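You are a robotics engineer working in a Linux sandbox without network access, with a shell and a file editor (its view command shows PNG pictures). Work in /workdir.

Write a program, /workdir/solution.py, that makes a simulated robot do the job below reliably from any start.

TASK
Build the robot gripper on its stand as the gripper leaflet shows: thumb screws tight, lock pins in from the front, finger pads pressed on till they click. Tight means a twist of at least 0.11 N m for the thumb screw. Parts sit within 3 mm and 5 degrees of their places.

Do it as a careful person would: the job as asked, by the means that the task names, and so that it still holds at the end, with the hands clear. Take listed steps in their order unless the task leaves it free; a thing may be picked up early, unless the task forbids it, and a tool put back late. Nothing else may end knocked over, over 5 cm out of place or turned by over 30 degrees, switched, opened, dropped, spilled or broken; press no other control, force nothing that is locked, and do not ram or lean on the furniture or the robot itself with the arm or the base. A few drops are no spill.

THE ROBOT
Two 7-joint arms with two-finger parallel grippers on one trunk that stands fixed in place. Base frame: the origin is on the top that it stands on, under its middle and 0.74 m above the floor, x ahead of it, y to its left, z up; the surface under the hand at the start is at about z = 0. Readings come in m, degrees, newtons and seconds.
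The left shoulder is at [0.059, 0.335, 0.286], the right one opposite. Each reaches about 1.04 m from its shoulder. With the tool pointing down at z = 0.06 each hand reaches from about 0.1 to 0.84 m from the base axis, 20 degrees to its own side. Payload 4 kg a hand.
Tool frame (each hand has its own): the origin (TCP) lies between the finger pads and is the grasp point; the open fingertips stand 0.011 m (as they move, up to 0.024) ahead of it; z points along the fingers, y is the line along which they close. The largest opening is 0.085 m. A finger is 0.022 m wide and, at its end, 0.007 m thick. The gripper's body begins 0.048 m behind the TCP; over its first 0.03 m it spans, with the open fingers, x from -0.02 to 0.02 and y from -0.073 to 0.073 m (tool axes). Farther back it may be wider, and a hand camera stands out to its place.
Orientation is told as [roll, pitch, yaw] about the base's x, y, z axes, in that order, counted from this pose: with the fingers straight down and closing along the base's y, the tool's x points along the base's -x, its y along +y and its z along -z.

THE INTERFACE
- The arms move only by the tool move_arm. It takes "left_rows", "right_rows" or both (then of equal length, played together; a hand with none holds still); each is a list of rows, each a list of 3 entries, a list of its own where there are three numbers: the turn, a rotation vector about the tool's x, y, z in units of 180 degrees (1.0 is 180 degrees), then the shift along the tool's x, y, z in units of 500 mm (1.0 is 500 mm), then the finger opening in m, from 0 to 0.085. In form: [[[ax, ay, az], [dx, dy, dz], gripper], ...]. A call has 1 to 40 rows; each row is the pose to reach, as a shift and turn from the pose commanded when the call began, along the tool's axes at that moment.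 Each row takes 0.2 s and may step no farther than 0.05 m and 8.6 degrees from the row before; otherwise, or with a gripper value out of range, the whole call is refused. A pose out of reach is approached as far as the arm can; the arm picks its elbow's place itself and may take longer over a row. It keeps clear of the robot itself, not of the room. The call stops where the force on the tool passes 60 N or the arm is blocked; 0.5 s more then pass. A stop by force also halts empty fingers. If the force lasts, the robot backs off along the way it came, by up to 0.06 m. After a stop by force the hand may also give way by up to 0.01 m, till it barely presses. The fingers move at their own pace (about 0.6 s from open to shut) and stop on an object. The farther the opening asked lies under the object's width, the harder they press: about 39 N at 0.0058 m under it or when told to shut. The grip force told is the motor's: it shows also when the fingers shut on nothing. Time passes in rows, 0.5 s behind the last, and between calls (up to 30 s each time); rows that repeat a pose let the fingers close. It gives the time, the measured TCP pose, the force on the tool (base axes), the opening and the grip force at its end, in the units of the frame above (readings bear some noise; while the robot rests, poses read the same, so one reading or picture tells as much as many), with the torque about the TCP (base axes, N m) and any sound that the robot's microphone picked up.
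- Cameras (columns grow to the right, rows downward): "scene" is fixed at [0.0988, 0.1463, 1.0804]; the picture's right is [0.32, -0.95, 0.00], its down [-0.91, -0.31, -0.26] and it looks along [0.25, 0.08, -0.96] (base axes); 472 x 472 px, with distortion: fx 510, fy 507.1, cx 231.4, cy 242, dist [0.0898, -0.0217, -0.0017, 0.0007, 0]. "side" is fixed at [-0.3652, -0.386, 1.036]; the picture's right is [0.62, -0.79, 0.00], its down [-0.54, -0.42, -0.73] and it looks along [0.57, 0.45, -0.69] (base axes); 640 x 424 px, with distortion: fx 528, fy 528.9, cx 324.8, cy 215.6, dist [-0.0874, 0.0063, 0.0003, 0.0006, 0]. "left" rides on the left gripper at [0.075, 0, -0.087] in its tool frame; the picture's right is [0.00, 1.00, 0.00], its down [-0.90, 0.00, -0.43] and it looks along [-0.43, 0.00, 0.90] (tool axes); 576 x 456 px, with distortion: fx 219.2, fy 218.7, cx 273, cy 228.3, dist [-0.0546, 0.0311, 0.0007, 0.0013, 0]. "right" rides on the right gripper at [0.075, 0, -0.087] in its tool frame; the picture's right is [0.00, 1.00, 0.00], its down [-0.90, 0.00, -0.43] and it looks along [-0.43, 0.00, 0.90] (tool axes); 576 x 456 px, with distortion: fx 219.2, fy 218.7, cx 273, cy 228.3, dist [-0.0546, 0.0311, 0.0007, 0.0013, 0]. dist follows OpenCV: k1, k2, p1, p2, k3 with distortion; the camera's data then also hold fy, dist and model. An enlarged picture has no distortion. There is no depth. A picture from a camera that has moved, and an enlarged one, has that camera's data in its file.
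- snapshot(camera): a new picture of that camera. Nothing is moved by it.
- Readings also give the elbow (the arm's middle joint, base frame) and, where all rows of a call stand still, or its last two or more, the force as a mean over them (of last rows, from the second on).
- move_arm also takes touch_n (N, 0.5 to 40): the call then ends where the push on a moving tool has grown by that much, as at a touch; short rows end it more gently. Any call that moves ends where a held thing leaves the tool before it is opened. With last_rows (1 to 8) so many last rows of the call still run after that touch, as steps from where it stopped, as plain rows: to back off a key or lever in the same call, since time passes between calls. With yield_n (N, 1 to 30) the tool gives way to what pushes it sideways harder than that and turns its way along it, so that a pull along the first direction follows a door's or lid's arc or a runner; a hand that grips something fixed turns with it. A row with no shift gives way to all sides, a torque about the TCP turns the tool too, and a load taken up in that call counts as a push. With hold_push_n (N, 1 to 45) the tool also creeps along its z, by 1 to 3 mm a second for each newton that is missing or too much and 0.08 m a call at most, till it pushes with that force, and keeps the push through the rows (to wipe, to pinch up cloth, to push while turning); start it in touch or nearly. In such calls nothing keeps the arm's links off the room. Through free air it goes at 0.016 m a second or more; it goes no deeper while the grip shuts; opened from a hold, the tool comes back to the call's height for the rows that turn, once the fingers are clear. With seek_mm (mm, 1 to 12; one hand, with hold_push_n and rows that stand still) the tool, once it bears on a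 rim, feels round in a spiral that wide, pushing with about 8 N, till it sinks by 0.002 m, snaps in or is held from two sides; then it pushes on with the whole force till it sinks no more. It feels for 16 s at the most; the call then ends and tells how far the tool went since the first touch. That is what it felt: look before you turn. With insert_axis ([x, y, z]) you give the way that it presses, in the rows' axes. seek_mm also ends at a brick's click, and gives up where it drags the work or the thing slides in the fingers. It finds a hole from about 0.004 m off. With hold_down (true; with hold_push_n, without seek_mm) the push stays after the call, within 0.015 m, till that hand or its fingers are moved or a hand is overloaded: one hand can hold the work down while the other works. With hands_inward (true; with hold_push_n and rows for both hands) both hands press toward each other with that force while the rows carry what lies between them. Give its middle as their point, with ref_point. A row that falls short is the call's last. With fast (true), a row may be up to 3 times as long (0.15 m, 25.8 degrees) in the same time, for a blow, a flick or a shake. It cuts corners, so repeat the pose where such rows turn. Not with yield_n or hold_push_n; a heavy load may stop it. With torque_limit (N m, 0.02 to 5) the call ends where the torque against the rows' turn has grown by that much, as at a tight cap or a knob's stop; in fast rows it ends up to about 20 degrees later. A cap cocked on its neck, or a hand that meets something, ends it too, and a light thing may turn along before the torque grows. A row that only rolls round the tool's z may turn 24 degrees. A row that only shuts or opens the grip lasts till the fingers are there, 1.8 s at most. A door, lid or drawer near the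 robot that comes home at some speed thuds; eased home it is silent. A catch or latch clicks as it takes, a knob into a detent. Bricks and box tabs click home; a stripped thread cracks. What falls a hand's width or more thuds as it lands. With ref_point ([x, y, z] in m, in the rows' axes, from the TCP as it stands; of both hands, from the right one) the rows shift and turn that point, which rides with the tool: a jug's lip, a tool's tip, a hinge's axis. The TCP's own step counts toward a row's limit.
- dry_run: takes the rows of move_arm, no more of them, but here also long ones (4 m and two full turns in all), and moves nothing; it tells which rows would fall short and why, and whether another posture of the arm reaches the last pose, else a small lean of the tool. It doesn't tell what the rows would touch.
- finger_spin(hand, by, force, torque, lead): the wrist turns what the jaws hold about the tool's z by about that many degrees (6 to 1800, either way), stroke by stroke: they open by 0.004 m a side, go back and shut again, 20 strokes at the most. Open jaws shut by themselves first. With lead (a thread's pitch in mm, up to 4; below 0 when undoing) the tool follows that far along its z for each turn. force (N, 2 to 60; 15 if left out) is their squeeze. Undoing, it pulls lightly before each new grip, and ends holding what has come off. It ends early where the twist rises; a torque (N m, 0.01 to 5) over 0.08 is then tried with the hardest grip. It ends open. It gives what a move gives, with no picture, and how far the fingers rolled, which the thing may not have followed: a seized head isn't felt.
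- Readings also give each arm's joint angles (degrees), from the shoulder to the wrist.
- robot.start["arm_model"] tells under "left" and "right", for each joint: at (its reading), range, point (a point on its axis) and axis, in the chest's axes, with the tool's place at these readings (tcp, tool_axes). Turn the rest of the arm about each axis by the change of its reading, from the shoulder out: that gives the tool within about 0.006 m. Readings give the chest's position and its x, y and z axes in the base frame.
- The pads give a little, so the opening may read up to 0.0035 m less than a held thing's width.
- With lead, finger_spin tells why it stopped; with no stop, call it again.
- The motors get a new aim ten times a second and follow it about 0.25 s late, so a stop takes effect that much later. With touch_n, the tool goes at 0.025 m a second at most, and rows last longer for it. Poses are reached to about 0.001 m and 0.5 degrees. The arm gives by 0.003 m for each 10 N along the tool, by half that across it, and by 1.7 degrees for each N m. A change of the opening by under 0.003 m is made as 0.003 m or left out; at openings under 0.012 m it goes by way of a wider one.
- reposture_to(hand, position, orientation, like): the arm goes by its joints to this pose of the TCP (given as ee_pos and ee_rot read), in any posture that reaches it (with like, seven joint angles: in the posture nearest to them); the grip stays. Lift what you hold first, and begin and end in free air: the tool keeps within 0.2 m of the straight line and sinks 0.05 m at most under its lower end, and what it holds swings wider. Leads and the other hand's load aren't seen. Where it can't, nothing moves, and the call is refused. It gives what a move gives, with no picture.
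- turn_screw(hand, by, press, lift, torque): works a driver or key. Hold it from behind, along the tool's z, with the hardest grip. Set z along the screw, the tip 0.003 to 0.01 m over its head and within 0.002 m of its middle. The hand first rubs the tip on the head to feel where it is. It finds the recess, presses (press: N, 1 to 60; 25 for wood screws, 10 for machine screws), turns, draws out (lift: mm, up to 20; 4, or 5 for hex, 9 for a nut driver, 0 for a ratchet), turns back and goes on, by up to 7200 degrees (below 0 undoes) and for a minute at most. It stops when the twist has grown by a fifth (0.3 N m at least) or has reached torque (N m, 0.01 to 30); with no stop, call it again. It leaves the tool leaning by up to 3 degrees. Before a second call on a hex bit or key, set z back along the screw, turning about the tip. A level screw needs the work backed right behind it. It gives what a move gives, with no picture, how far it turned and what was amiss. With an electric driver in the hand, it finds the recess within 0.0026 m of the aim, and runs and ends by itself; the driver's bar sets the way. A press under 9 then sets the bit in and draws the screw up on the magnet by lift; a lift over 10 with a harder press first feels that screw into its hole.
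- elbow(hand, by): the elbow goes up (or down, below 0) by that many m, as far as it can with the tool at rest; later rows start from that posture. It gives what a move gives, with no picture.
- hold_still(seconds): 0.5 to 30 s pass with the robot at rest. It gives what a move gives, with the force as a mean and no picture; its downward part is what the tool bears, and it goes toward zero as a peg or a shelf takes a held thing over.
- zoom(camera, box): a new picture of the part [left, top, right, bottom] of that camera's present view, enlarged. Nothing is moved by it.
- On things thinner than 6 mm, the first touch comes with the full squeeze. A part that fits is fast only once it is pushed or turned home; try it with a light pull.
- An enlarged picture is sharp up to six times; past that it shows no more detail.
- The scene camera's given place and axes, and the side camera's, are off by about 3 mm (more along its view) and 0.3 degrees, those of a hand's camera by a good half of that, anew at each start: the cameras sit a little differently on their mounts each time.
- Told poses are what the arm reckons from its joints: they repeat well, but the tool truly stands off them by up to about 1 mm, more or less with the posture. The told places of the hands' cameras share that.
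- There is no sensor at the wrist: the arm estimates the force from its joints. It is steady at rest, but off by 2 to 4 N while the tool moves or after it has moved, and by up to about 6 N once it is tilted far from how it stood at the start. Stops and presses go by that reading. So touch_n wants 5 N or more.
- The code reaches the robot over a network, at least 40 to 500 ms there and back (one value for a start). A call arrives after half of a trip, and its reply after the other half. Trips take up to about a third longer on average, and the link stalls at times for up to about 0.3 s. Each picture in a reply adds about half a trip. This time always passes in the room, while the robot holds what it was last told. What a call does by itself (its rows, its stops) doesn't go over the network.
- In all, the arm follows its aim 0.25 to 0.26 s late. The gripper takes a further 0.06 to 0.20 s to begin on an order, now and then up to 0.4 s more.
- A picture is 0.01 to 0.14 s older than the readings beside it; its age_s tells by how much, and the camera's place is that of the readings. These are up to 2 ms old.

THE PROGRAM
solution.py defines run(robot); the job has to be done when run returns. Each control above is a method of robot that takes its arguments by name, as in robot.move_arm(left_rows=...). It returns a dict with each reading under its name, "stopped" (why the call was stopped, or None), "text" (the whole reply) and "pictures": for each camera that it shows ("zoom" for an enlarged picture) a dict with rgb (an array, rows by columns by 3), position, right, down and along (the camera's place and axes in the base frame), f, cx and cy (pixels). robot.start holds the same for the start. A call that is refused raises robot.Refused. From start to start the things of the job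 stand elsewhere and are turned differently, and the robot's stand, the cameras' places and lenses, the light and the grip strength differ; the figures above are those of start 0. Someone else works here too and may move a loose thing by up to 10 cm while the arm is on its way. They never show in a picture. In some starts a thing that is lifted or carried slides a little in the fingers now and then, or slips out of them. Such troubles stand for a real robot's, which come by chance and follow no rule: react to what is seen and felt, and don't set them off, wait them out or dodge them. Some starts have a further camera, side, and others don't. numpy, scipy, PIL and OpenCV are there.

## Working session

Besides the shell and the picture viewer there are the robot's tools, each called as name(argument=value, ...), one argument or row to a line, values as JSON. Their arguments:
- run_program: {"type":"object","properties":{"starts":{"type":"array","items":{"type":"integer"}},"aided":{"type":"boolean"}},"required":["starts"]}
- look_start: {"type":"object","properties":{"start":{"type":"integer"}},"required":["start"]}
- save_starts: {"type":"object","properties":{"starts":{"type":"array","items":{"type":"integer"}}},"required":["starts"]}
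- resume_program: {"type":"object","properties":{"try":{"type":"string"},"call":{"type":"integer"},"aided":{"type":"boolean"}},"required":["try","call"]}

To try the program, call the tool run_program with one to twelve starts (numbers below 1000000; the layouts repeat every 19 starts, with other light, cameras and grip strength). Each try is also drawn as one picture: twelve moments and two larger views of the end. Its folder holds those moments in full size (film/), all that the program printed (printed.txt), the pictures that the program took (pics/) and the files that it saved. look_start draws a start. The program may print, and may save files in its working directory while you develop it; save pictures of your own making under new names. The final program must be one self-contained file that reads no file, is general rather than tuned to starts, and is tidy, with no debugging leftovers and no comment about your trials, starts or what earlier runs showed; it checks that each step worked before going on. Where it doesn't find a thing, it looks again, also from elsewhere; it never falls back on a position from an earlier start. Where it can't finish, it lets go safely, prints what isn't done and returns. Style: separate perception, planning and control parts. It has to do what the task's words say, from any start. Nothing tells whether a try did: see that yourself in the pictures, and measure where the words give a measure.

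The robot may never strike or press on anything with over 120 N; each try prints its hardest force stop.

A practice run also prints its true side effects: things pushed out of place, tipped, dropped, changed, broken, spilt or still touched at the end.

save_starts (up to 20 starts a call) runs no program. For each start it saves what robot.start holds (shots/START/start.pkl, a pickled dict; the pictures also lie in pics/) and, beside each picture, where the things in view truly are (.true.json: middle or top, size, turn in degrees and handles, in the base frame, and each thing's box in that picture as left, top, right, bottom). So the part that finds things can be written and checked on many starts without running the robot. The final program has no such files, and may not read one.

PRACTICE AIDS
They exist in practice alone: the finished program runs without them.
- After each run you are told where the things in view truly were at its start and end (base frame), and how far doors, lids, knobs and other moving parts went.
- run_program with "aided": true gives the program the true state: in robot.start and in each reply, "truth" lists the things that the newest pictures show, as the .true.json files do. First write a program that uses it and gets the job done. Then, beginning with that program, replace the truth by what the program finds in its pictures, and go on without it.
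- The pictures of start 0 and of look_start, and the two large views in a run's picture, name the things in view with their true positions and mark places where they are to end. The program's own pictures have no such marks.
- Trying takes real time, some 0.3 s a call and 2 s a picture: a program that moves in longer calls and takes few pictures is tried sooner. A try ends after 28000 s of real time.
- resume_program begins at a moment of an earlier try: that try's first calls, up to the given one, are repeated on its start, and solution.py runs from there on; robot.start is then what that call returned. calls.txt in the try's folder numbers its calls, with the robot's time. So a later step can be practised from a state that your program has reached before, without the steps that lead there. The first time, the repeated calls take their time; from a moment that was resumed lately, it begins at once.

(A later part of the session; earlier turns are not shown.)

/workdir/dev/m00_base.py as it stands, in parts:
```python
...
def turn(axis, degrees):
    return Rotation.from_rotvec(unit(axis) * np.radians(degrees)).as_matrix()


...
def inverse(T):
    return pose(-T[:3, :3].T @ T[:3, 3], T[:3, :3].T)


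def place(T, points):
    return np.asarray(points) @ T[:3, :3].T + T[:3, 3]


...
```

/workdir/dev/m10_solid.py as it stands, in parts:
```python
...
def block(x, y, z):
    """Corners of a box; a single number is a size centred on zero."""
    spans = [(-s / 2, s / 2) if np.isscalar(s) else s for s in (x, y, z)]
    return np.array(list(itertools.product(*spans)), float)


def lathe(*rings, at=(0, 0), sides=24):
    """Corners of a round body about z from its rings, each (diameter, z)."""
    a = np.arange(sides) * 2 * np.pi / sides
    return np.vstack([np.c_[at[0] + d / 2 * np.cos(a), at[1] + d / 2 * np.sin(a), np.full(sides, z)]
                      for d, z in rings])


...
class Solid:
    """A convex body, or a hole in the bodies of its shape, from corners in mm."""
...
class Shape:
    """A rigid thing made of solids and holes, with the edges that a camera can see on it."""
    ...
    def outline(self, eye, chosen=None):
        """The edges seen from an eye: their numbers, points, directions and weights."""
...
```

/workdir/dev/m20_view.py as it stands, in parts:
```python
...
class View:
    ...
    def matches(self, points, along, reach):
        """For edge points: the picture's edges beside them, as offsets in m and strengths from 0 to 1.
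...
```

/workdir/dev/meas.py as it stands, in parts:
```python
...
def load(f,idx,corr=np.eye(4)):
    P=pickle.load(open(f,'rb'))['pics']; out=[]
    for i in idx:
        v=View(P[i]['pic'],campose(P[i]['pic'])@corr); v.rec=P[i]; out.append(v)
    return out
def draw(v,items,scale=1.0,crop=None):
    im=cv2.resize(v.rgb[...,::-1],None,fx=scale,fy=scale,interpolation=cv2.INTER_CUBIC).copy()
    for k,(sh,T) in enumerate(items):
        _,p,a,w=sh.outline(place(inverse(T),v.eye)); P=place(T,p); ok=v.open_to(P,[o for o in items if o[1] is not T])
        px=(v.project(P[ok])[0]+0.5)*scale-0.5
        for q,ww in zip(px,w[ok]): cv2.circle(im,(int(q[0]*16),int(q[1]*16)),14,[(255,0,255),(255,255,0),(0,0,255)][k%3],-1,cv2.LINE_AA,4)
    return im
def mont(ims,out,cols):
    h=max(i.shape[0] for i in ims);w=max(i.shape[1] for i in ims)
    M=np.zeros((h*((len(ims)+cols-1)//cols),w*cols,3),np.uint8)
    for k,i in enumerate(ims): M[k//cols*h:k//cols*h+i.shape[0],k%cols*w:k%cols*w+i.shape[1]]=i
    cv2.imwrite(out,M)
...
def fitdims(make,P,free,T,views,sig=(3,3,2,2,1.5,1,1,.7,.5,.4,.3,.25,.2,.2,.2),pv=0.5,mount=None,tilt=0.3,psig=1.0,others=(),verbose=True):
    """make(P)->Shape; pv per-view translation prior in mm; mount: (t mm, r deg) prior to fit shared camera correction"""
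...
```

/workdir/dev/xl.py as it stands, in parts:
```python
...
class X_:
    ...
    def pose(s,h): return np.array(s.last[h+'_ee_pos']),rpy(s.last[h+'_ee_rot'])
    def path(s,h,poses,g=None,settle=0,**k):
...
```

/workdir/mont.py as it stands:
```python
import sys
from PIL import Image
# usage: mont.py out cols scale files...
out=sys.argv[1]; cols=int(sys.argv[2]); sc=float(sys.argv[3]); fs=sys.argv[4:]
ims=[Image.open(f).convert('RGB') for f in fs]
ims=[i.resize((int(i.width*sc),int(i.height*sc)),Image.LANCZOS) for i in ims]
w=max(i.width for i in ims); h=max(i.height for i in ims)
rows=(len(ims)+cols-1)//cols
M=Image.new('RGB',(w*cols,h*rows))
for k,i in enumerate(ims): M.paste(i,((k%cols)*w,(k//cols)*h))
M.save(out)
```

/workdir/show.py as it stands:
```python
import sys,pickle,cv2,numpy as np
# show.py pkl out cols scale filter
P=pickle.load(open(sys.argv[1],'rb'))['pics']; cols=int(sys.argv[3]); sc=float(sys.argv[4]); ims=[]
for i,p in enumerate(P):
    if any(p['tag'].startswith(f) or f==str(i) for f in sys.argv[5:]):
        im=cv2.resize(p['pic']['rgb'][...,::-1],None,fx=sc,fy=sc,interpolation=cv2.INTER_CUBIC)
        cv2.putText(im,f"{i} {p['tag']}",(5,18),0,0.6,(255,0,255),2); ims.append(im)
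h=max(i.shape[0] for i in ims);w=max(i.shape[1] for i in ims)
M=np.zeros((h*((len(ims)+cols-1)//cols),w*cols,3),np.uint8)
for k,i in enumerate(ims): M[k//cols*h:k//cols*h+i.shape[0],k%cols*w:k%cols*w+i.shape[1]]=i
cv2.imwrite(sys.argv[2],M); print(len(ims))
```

View /workdir/tmp/a.png

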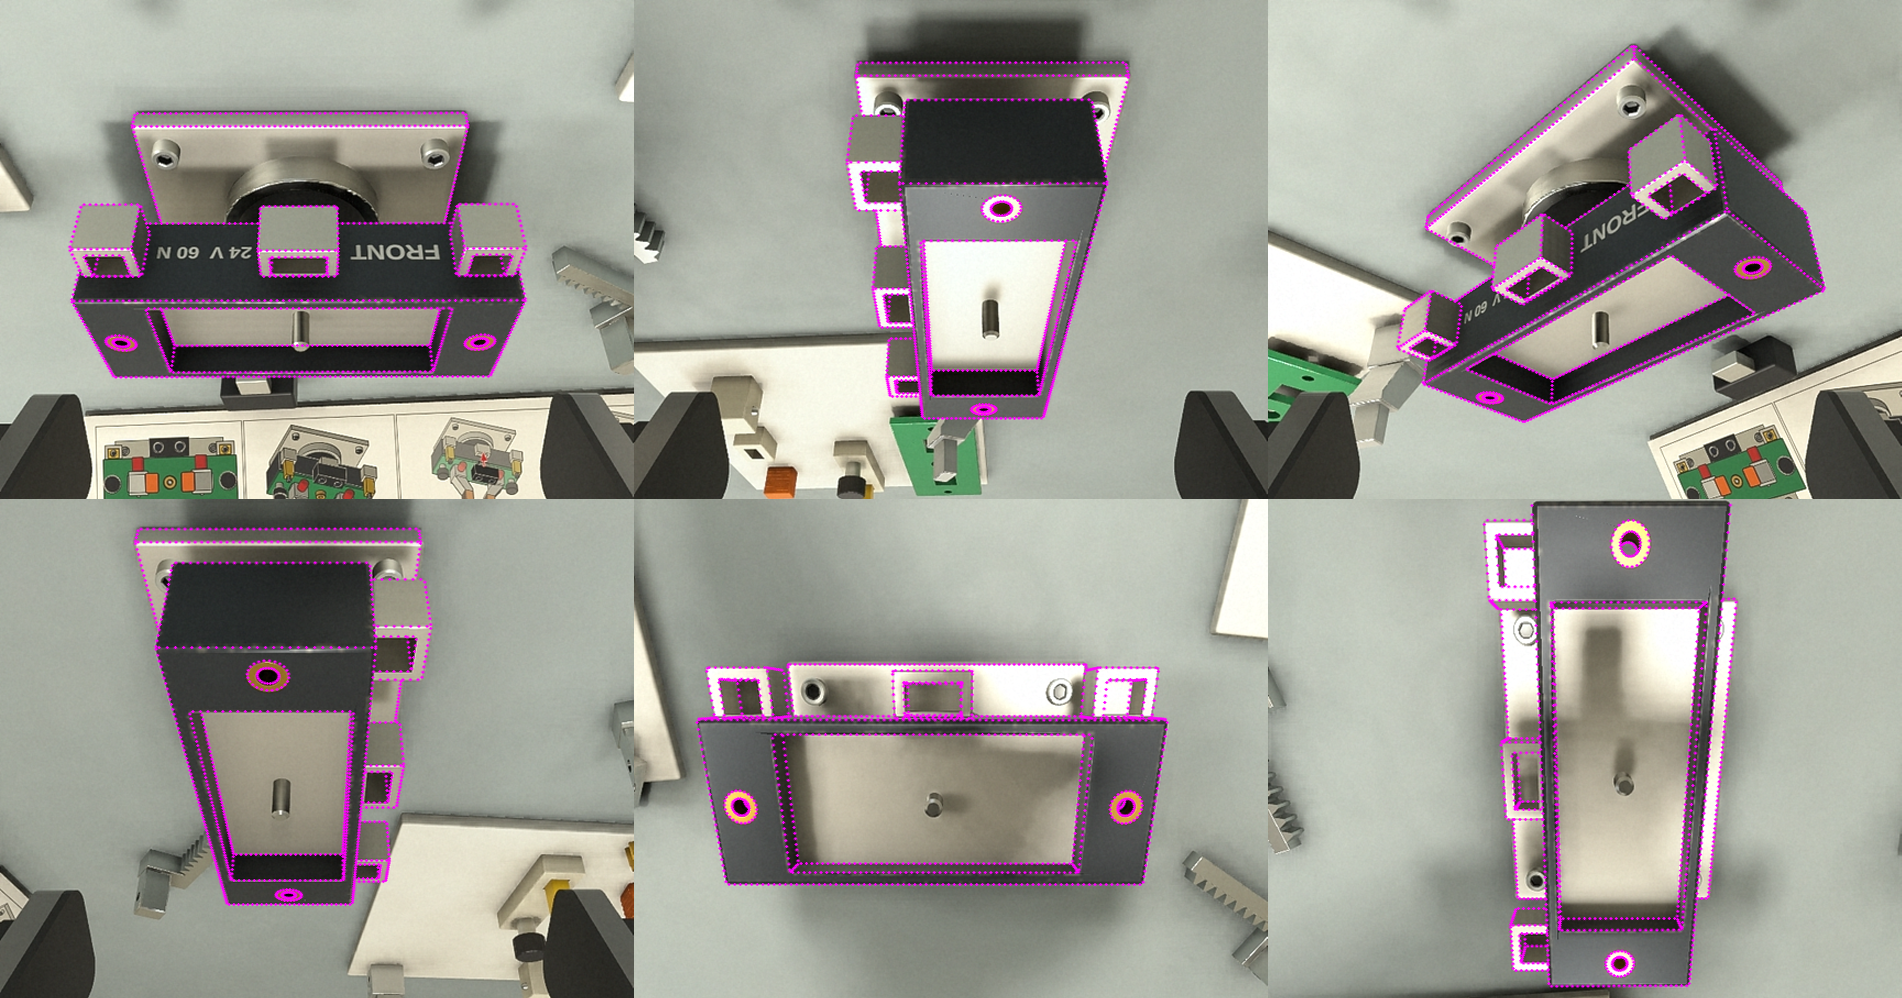

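```bash
cd /workdir; cat > tmp/h3.py <<'E'
import os; os.environ['OPENBLAS_NUM_THREADS']='1'
import sys,time; sys.path.insert(0,'/workdir/dev')
from meas import *
_,TH,C=pickle.load(open('tmp/housing.pkl','rb'))
C=C@pose([0,0,0.0008])
A='runs/006_start9/x.pkl';B='runs/004_start9/x.pkl'
def jit(P): return {k:v+0.013*i+0.007 for i,(k,v) in enumerate(P.items())}
def sideways(c,axis):  # lathe about z -> about axis
    return c[:,[0,2,1]] if axis=='y' else c[:,[2,0,1]]
def rack(P):
    g=P.get
    S=[Solid(block((-g('x0'),g('x1')),(-g('yb'),-g('yr')),(0,g('h'))),'steel',0.3),
       Solid(block((-g('x0'),g('bx')),(-g('yr'),g('by')),(0,g('h'))),'steel',0.3),
       Solid(block(g('px'),g('py'),(g('h'),g('H'))),'steel',g('r')),
       Solid(sideways(rod(g('hd'),(-g('py')/2,g('py')/2),(0,g('hz'))),'y'),'hole')]
    for i in range(8):
        x=g('t0')+g('p')*i
        S.append(Solid([(x+s*w/2,y,z) for s in(-1,1) for w,y in((g('w0'),-g('yr')),(g('w1'),-g('yt'))) for z in(0,g('h'))],'steel'))
    return Shape(S,1.2)
def finger(P):
    g=P.get
    S=[Solid(block(g('bx'),g('by'),(0,g('bh'))),'steel',g('r')),
       Solid(np.vstack([block((-g('s0'),g('s1')),g('sy'),(g('bh')-0.01,g('bh')))[::2],block(g('nx'),g('sy'),(g('n0'),g('n1')))+[g('c'),0,0]]),'steel',g('r2')),
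       Solid(block(g('tx'),g('ty'),(g('n1'),g('H')))+[g('ct'),0,0],'steel',g('r3')),
       Solid(sideways(rod(g('hd'),(-g('by')/2,g('by')/2),(0,g('hz'))),'y'),'hole')]
    return Shape(S,1.2)
def camera(P):
    g=P.get
    S=[Solid(block(g('L'),g('W'),(0,g('H'))),'dark',g('r')),Solid(block(g('pl'),(g('p0'),g('p1')),(-g('ph'),0)),'steel',0.5)]
    S+=[Solid(rod(g('ld'),(g('H'),g('H')+g('lh')),(s*g('lx'),0)),'steel') for s in(-1,1)]
    return Shape(S,1.2)
def pinion(P):
    g=P.get
    S=[Solid(rod(g('root'),(0,g('h')),sides=24),'brass'),Solid(lathe((g('hub'),g('h')),(g('hub'),g('H')-0.7),(g('hub')-1.4,g('H'))),'brass'),Solid(rod(g('bore'),(0,g('H'))),'hole')]
    for i in range(12):
        S.append(Solid(np.array([(r,s*w/2,z) for r,w in((g('root')/2-0.3,g('w0')),(11.5,g('w1')),(g('tip'),g('w2'))) for s in(-1,1) for z in(0,g('h'))])@turn(Z,30*i).T,'brass'))
    return Shape(S,1.2)
def pad(P):
    g=P.get; return Shape([Solid(block(g('a'),g('b'),(0,g('H'))),'orange',g('r'))],1.0)
def screw(P):
    g=P.get; return Shape([Solid(lathe((g('k')-2,g('k0')),(g('k'),g('k0')+1),(g('k'),g('k1')-1),(g('k')-2,g('k1'))),'dark'),Solid(rod(g('c'),(0,g('k0'))),'steel')],1.0)
def sensor(P):
    g=P.get; return Shape([Solid(block(g('a'),g('b'),(0,g('h'))),'yellow',g('r')),Solid(rod(g('d'),(g('h'),g('H'))),'steel')],1.0)
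def pinblock(P):
    g=P.get; return Shape([Solid(block(g('a'),g('b'),(0,g('h'))),'white',0.6),Solid(sideways(lathe((g('d')-2,g('h0')),(g('d'),g('h0')+1),(g('d'),g('h1')-1.5),(g('d')-.9,g('h1')-.45),(g('d')-3,g('h1')),at=(0,g('z'))),'y')*[1,-1,1],'red'),
        Solid(sideways(lathe((g('sd'),0),(g('sd'),g('t0')),(g('td'),g('t1')),at=(0,g('z'))),'y'),'steel')],1.0)
def cover(P):
    g=P.get; S=[Solid(block(g('L'),g('W'),(0,g('H'))),'green',0.6),Solid(rod(g('c'),(0,g('H'))),'hole')]
    for s in(-1,1): S+=[Solid(rod(g('d'),(0,g('H')),(s*g('x'),0)),'hole'),Solid(block((s*g('w0'),s*g('w1')),g('wy'),(0,g('H'))),'hole')]
    return Shape(S,2.0)
which=sys.argv[1]; sig=(3,2,2,1.5,1.5,1.2,1,1,.7,.5,.4,.3,.25,.2,.2,.15); fixed=[]
if which=='rack':
    P=dict(x0=9,x1=63,yb=22,yr=14.5,h=11.5,bx=9,by=8,px=12,py=16,H=36,r=1,hd=5.4,hz=26,t0=13,p=6.283,w0=4.9,w1=1.7,yt=10)
    V=load(A,[11,12,13],C)+load(B,[23,24,25],C); mk=rack; R=turn(Z,106+0); T=pose([.211,-.138,0],R)@pose([-.027,.007,0]); Ts=[T,pose([.211,-.138,0],turn(Z,-74))@pose([-.027,.007,0])]
if which=='rack2':
    P=dict(x0=9,x1=63,yb=22,yr=14.5,h=11.5,bx=9,by=8,px=12,py=16,H=36,r=1,hd=5.4,hz=26,t0=13,p=6.283,w0=4.9,w1=1.7,yt=10)
    V=load(A,[8,10],C); mk=rack; Ts=[pose([.422,.002,0],turn(Z,a))@pose([-.027,.007,0]) for a in(-122,58)]
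if which=='finger':
    P=dict(bx=22,by=26,bh=26,r=1.5,s0=10,s1=10,sy=18,nx=12,n0=45,n1=50,c=16,r2=1,tx=7,ty=13,H=68,ct=16,r3=0.8,hd=5.5,hz=9)
    V=load(A,[14,16],C)+load(B,[8,9,10],C); mk=finger; Ts=[pose([.349,-.277,.008],turn(Z,a))@pose([-.0055,0,0]) for a in(155,-25)]
if which=='camera':
    P=dict(L=44,W=20,H=20,r=1.5,pl=18,p0=0.5,p1=8.5,ph=16,ld=12,lh=2,lx=11)
    V=load(A,[17,18,19,20],C); mk=camera; Ts=[pose([.508,-.17,.01],turn(Z,95)@turn(X,90))@pose([0,0,-.003])]
if which=='pinion':
    P=dict(root=19,h=11,hub=13,H=24,bore=6.5,w0=3.3,w1=3.2,w2=1.4,tip=13.6)
    V=load(A,[21,22,23,24],C); mk=pinion; Ts=[pose([.163,-.01,.008],turn(Z,a)) for a in(-11,4)]
if which=='pad':
    P=dict(a=15,b=21,H=22,r=1.5); V=load(B,[20,21,22],C); mk=pad; Ts=[pose([.209,-.452,.008],turn(Z,-86))]
if which=='pad2':
    P=dict(a=15,b=21,H=22,r=1.5); V=load(A,[24,25,29],C); mk=pad; Ts=[pose([.149,.045,.008],turn(Z,6))]
if which=='screw':
    P=dict(k=20,k0=12,k1=24,c=11); V=load(A,[24,25],C); mk=screw; Ts=[pose([.214,.067,.020])]
if which=='sensor':
    P=dict(a=12,b=10,h=40,r=1,d=7.5,H=49); V=load(A,[23,24,25],C); mk=sensor; Ts=[pose([.21,.015,.008],turn(Z,-95))]
if which=='pin':
    P=dict(a=22,b=24,h=26,d=13,h0=12,h1=28,z=18,sd=5,t0=12,t1=15,td=2.5); V=load(A,[26,27,28],C); mk=pinblock; Ts=[pose([.168,.18,.008],turn(Z,-95))@pose([0,.0065,0])]
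if which=='cover':
    P=dict(L=148,W=54,H=5,c=14,d=6.6,x=64,w0=22,w1=46,wy=17); V=load(B,[17,18,19],C); mk=cover; Ts=[pose([.336,-.405,.016],turn(Z,-86))]
P=jit(P); best=None
def sc(T):
    sh=mk(P); s=0
    for v in V:
        ch,p,a,w=sh.outline(place(inverse(T),v.eye)); off,st,_,_=v.matches(place(T,p),a@T[:3,:3].T,0.002); s+=(w*(st*np.exp(-.5*(off/.001)**2)).max(1)).sum()/w.sum()
    return s
T=max(Ts,key=sc)
P,T,_=fitdims(mk,P,[k for k in P if k not in fixed],T,V,sig=sig[3:],pv=0.4,psig=1.5,tilt=3 if which in('sensor','screw') else 0.3)
sh=mk(P); mont([draw(v,[(sh,T)],1.0) for v in V[:6]],f'tmp/f_{which}.png',3)
E
for w in rack finger camera pinion; do (echo $w; python tmp/h3.py $w) > tmp/o_$w.txt 2>&1 & done; wait; for w in rack2 pad pad2 screw sensor pin cover; do (echo $w; python tmp/h3.py $w) > tmp/o_$w.txt 2>&1 ; done; cat tmp/o_*.txt; python mont.py tmp/a.png 1 1.0 tmp/f_rack.png tmp/f_finger.png
```

```text
camera
T [ 505.43 -170.43   10.76] [90.    0.1  95.21]
score [0.79 0.65 0.72 0.78] rms [0.1  0.14 0.11 0.1 ]
L=43.56(0.20)  W=21.55(0.37)  H=21.57(0.13)  r=1.84(0.47)  pl=17.82(0.18)  p0=1.49(0.21)  p1=9.38(0.18)  ph=16.14(0.14)  ld=12.01(1.49)  lh=0.53(0.43)  lx=10.95(1.48)
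per view [[-0.2, -0.2, -0.0], [0.3, -0.2, -0.0], [0.1, 0.1, 0.3], [-0.2, 0.3, -0.3]]
cover
T [ 335.02 -404.19   18.85] [ -0.21  -0.16 -86.14]
score [0.78 0.85 0.81] rms [0.09 0.09 0.08]
L=147.17(0.91)  W=53.57(0.33)  H=3.99(0.39)  c=14.26(0.18)  d=6.39(0.17)  x=63.69(0.41)  w0=22.50(0.17)  w1=47.05(0.30)  wy=16.54(0.14)
per view [[-0.2, 0.1, 0.2], [0.1, -0.0, -0.1], [0.1, -0.1, -0.1]]
finger
T [ 353.96 -278.89    8.54] [  0.     0.15 155.01]
score [0.6  0.63 0.6  0.58 0.51] rms [0.12 0.13 0.14 0.13 0.15]
bx=22.03(0.19)  by=25.77(0.16)  bh=24.74(0.38)  r=2.14(0.51)  s0=9.69(0.15)  s1=9.93(0.47)  sy=18.78(0.15)  nx=13.05(0.20)  n0=45.43(0.75)  n1=50.80(0.35)  c=14.92(0.18)  r2=0.09(0.39)  tx=7.88(0.18)  ty=13.95(0.20)  H=69.10(0.38)  ct=14.90(0.22)  r3=1.73(0.50)  hd=5.36(0.54)  hz=9.86(0.50)
per view [[0.3, -0.1, 0.0], [-0.1, -0.0, -0.1], [0.1, -0.1, -0.1], [0.0, 0.4, 0.0], [-0.3, -0.1, 0.1]]
pad
T [ 208.22 -450.53   10.93] [  0.02   0.02 -86.2 ]
score [0.81 0.77 0.77] rms [0.09 0.09 0.1 ]
a=14.82(0.19)  b=20.91(0.27)  H=21.87(0.69)  r=2.00(0.51)
per view [[-0.0, -0.2, 0.0], [0.2, 0.1, 0.0], [-0.2, 0.1, -0.1]]
pad2
T [149.86  45.53   7.78] [-0.02 -0.05  5.51]
score [0.79 0.85 0.79] rms [0.11 0.07 0.1 ]
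a=14.46(0.45)  b=20.94(0.24)  H=22.73(0.39)  r=1.58(0.61)
per view [[-0.1, -0.0, 0.2], [0.0, 0.0, -0.0], [0.0, 0.0, -0.2]]
pin
T [175.42 180.25   8.48] [  0.1   -0.   -95.18]
score [0.82 0.81 0.79] rms [0.1  0.08 0.09]
a=21.92(0.15)  b=23.97(0.15)  h=28.20(0.21)  d=12.76(0.20)  h0=11.22(0.24)  h1=27.47(0.17)  z=17.77(0.23)  sd=5.25(0.93)  t0=12.12(1.26)  t1=15.67(0.43)  td=2.48(0.74)
per view [[0.1, 0.1, -0.0], [0.0, 0.1, 0.0], [-0.1, -0.2, -0.0]]
pinion
T [163.24  -9.74   8.98] [ -0.04  -0.07 -11.42]
score [0.86 0.87 0.83 0.71] rms [0.08 0.08 0.08 0.12]
root=19.29(0.18)  h=10.98(0.17)  hub=14.10(0.12)  H=24.00(0.19)  bore=6.39(0.23)  w0=3.02(0.26)  w1=3.31(0.14)  w2=1.09(0.17)  tip=13.72(0.07)
per view [[0.3, 0.0, -0.1], [-0.3, -0.3, -0.1], [0.0, 0.1, -0.0], [-0.1, 0.2, 0.2]]
rack
T [ 210.55 -110.54    1.16] [  0.04  -0.11 -73.83]
score [0.77 0.69 0.64 0.51 0.68 0.62] rms [0.09 0.11 0.12 0.15 0.13 0.14]
x0=8.76(0.12)  x1=62.88(0.18)  yb=21.59(0.12)  yr=14.78(0.14)  h=11.52(0.13)  bx=8.93(0.11)  by=7.81(0.15)  px=11.75(0.16)  py=15.84(0.14)  H=35.62(0.20)  r=0.47(0.37)  hd=5.47(0.54)  hz=26.85(0.44)  t0=13.00(0.11)  p=6.29(0.02)  w0=5.17(0.13)  w1=1.29(0.13)  yt=10.36(0.12)
per view [[-0.1, -0.2, -0.0], [0.5, 0.0, 0.0], [-0.3, -0.2, -0.1], [-0.6, 0.0, 0.1], [0.4, 0.5, -0.1], [0.1, -0.1, 0.1]]
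rack2
T [442.35  21.05   1.83] [  -0.01    0.09 -121.87]
score [0.8  0.66] rms [0.09 0.13]
x0=8.96(0.18)  x1=62.87(0.27)  yb=21.85(0.19)  yr=14.37(0.26)  h=11.25(0.18)  bx=7.94(0.18)  by=7.67(0.25)  px=11.84(0.26)  py=15.44(0.27)  H=35.62(0.34)  r=0.71(0.64)  hd=5.48(0.52)  hz=26.60(0.43)  t0=12.98(0.19)  p=6.29(0.04)  w0=5.17(0.33)  w1=1.39(0.32)  yt=10.27(0.25)
per view [[0.0, -0.0, -0.2], [-0.0, 0.0, 0.2]]
screw
T [215.01  67.    20.48] [-0.18  0.01  1.64]
score [0.85 0.84] rms [0.08 0.09]
k=19.89(0.21)  k0=11.32(0.33)  k1=24.04(0.33)  c=11.05(0.32)
per view [[-0.0, 0.0, 0.0], [0.0, -0.0, -0.0]]
sensor
T [209.58  15.28  10.98] [ -1.01  -0.09 -95.76]
score [0.71 0.6  0.53] rms [0.11 0.11 0.15]
a=11.97(0.21)  b=9.19(0.46)  h=39.37(0.59)  r=0.49(0.51)  d=7.47(0.22)  H=46.59(0.58)
per view [[0.1, -0.1, -0.1], [-0.0, 0.1, 0.1], [-0.0, -0.1, 0.0]]
```

View /workdir/tmp/a.png

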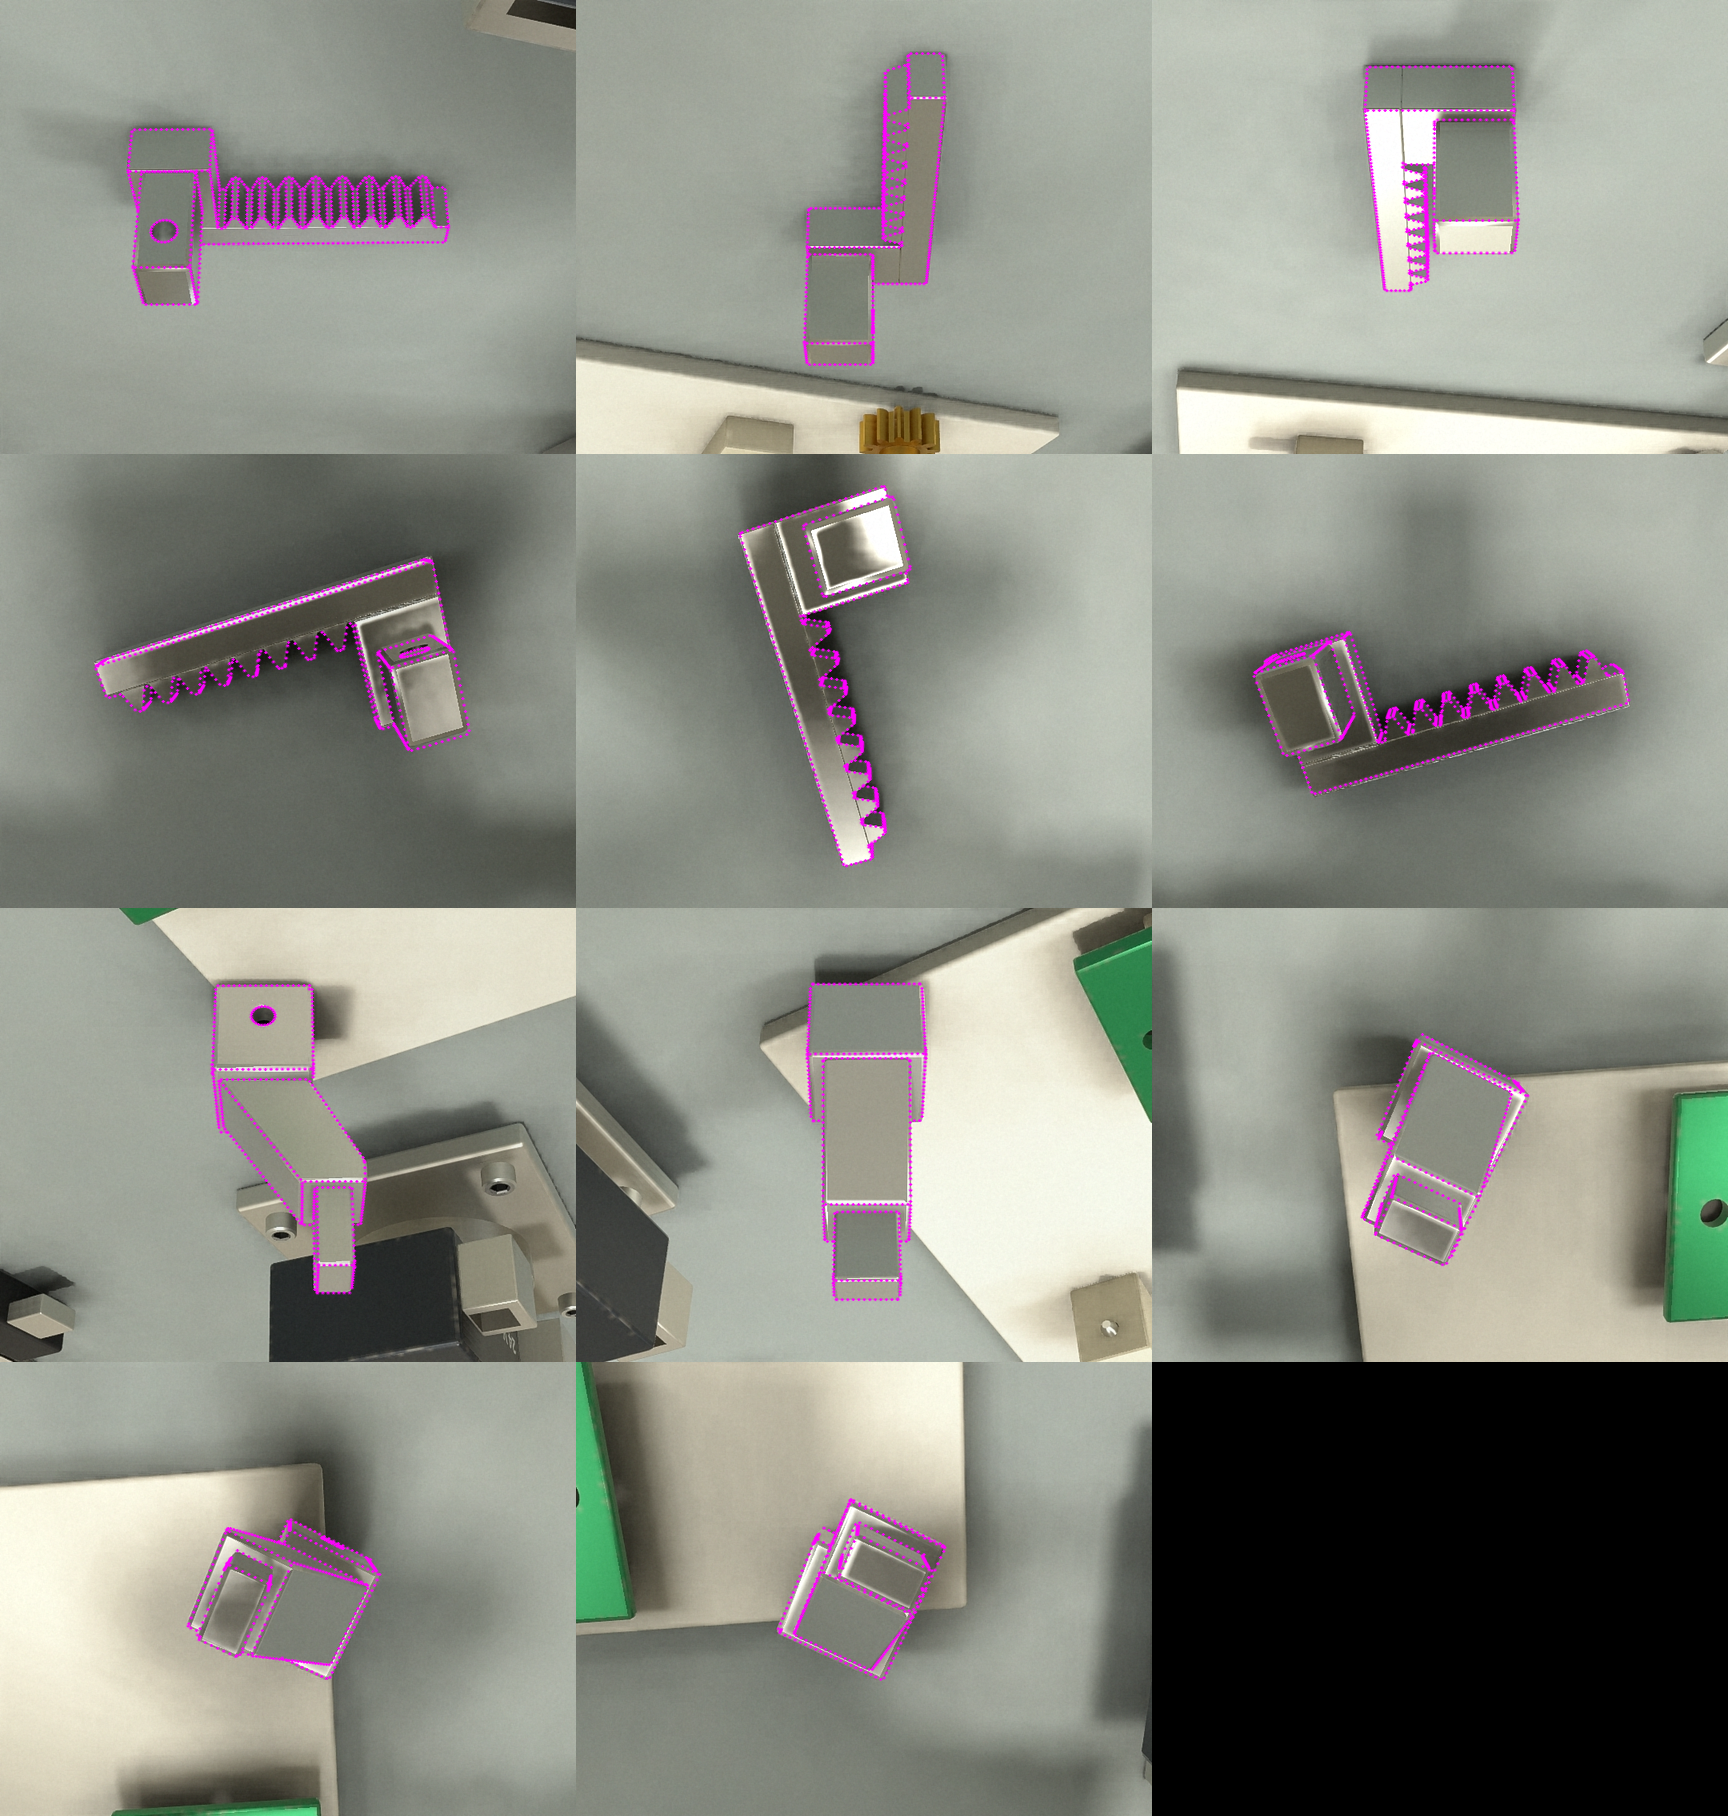

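```bash
cd /workdir; python show.py runs/006_start28/x.pkl tmp/a.png 3 1.1 0 1 3 5 7 9 11 12 14;  python show.py runs/006_start28/x.pkl tmp/b.png 3 1.1 own 13
```

```text
9
6
```

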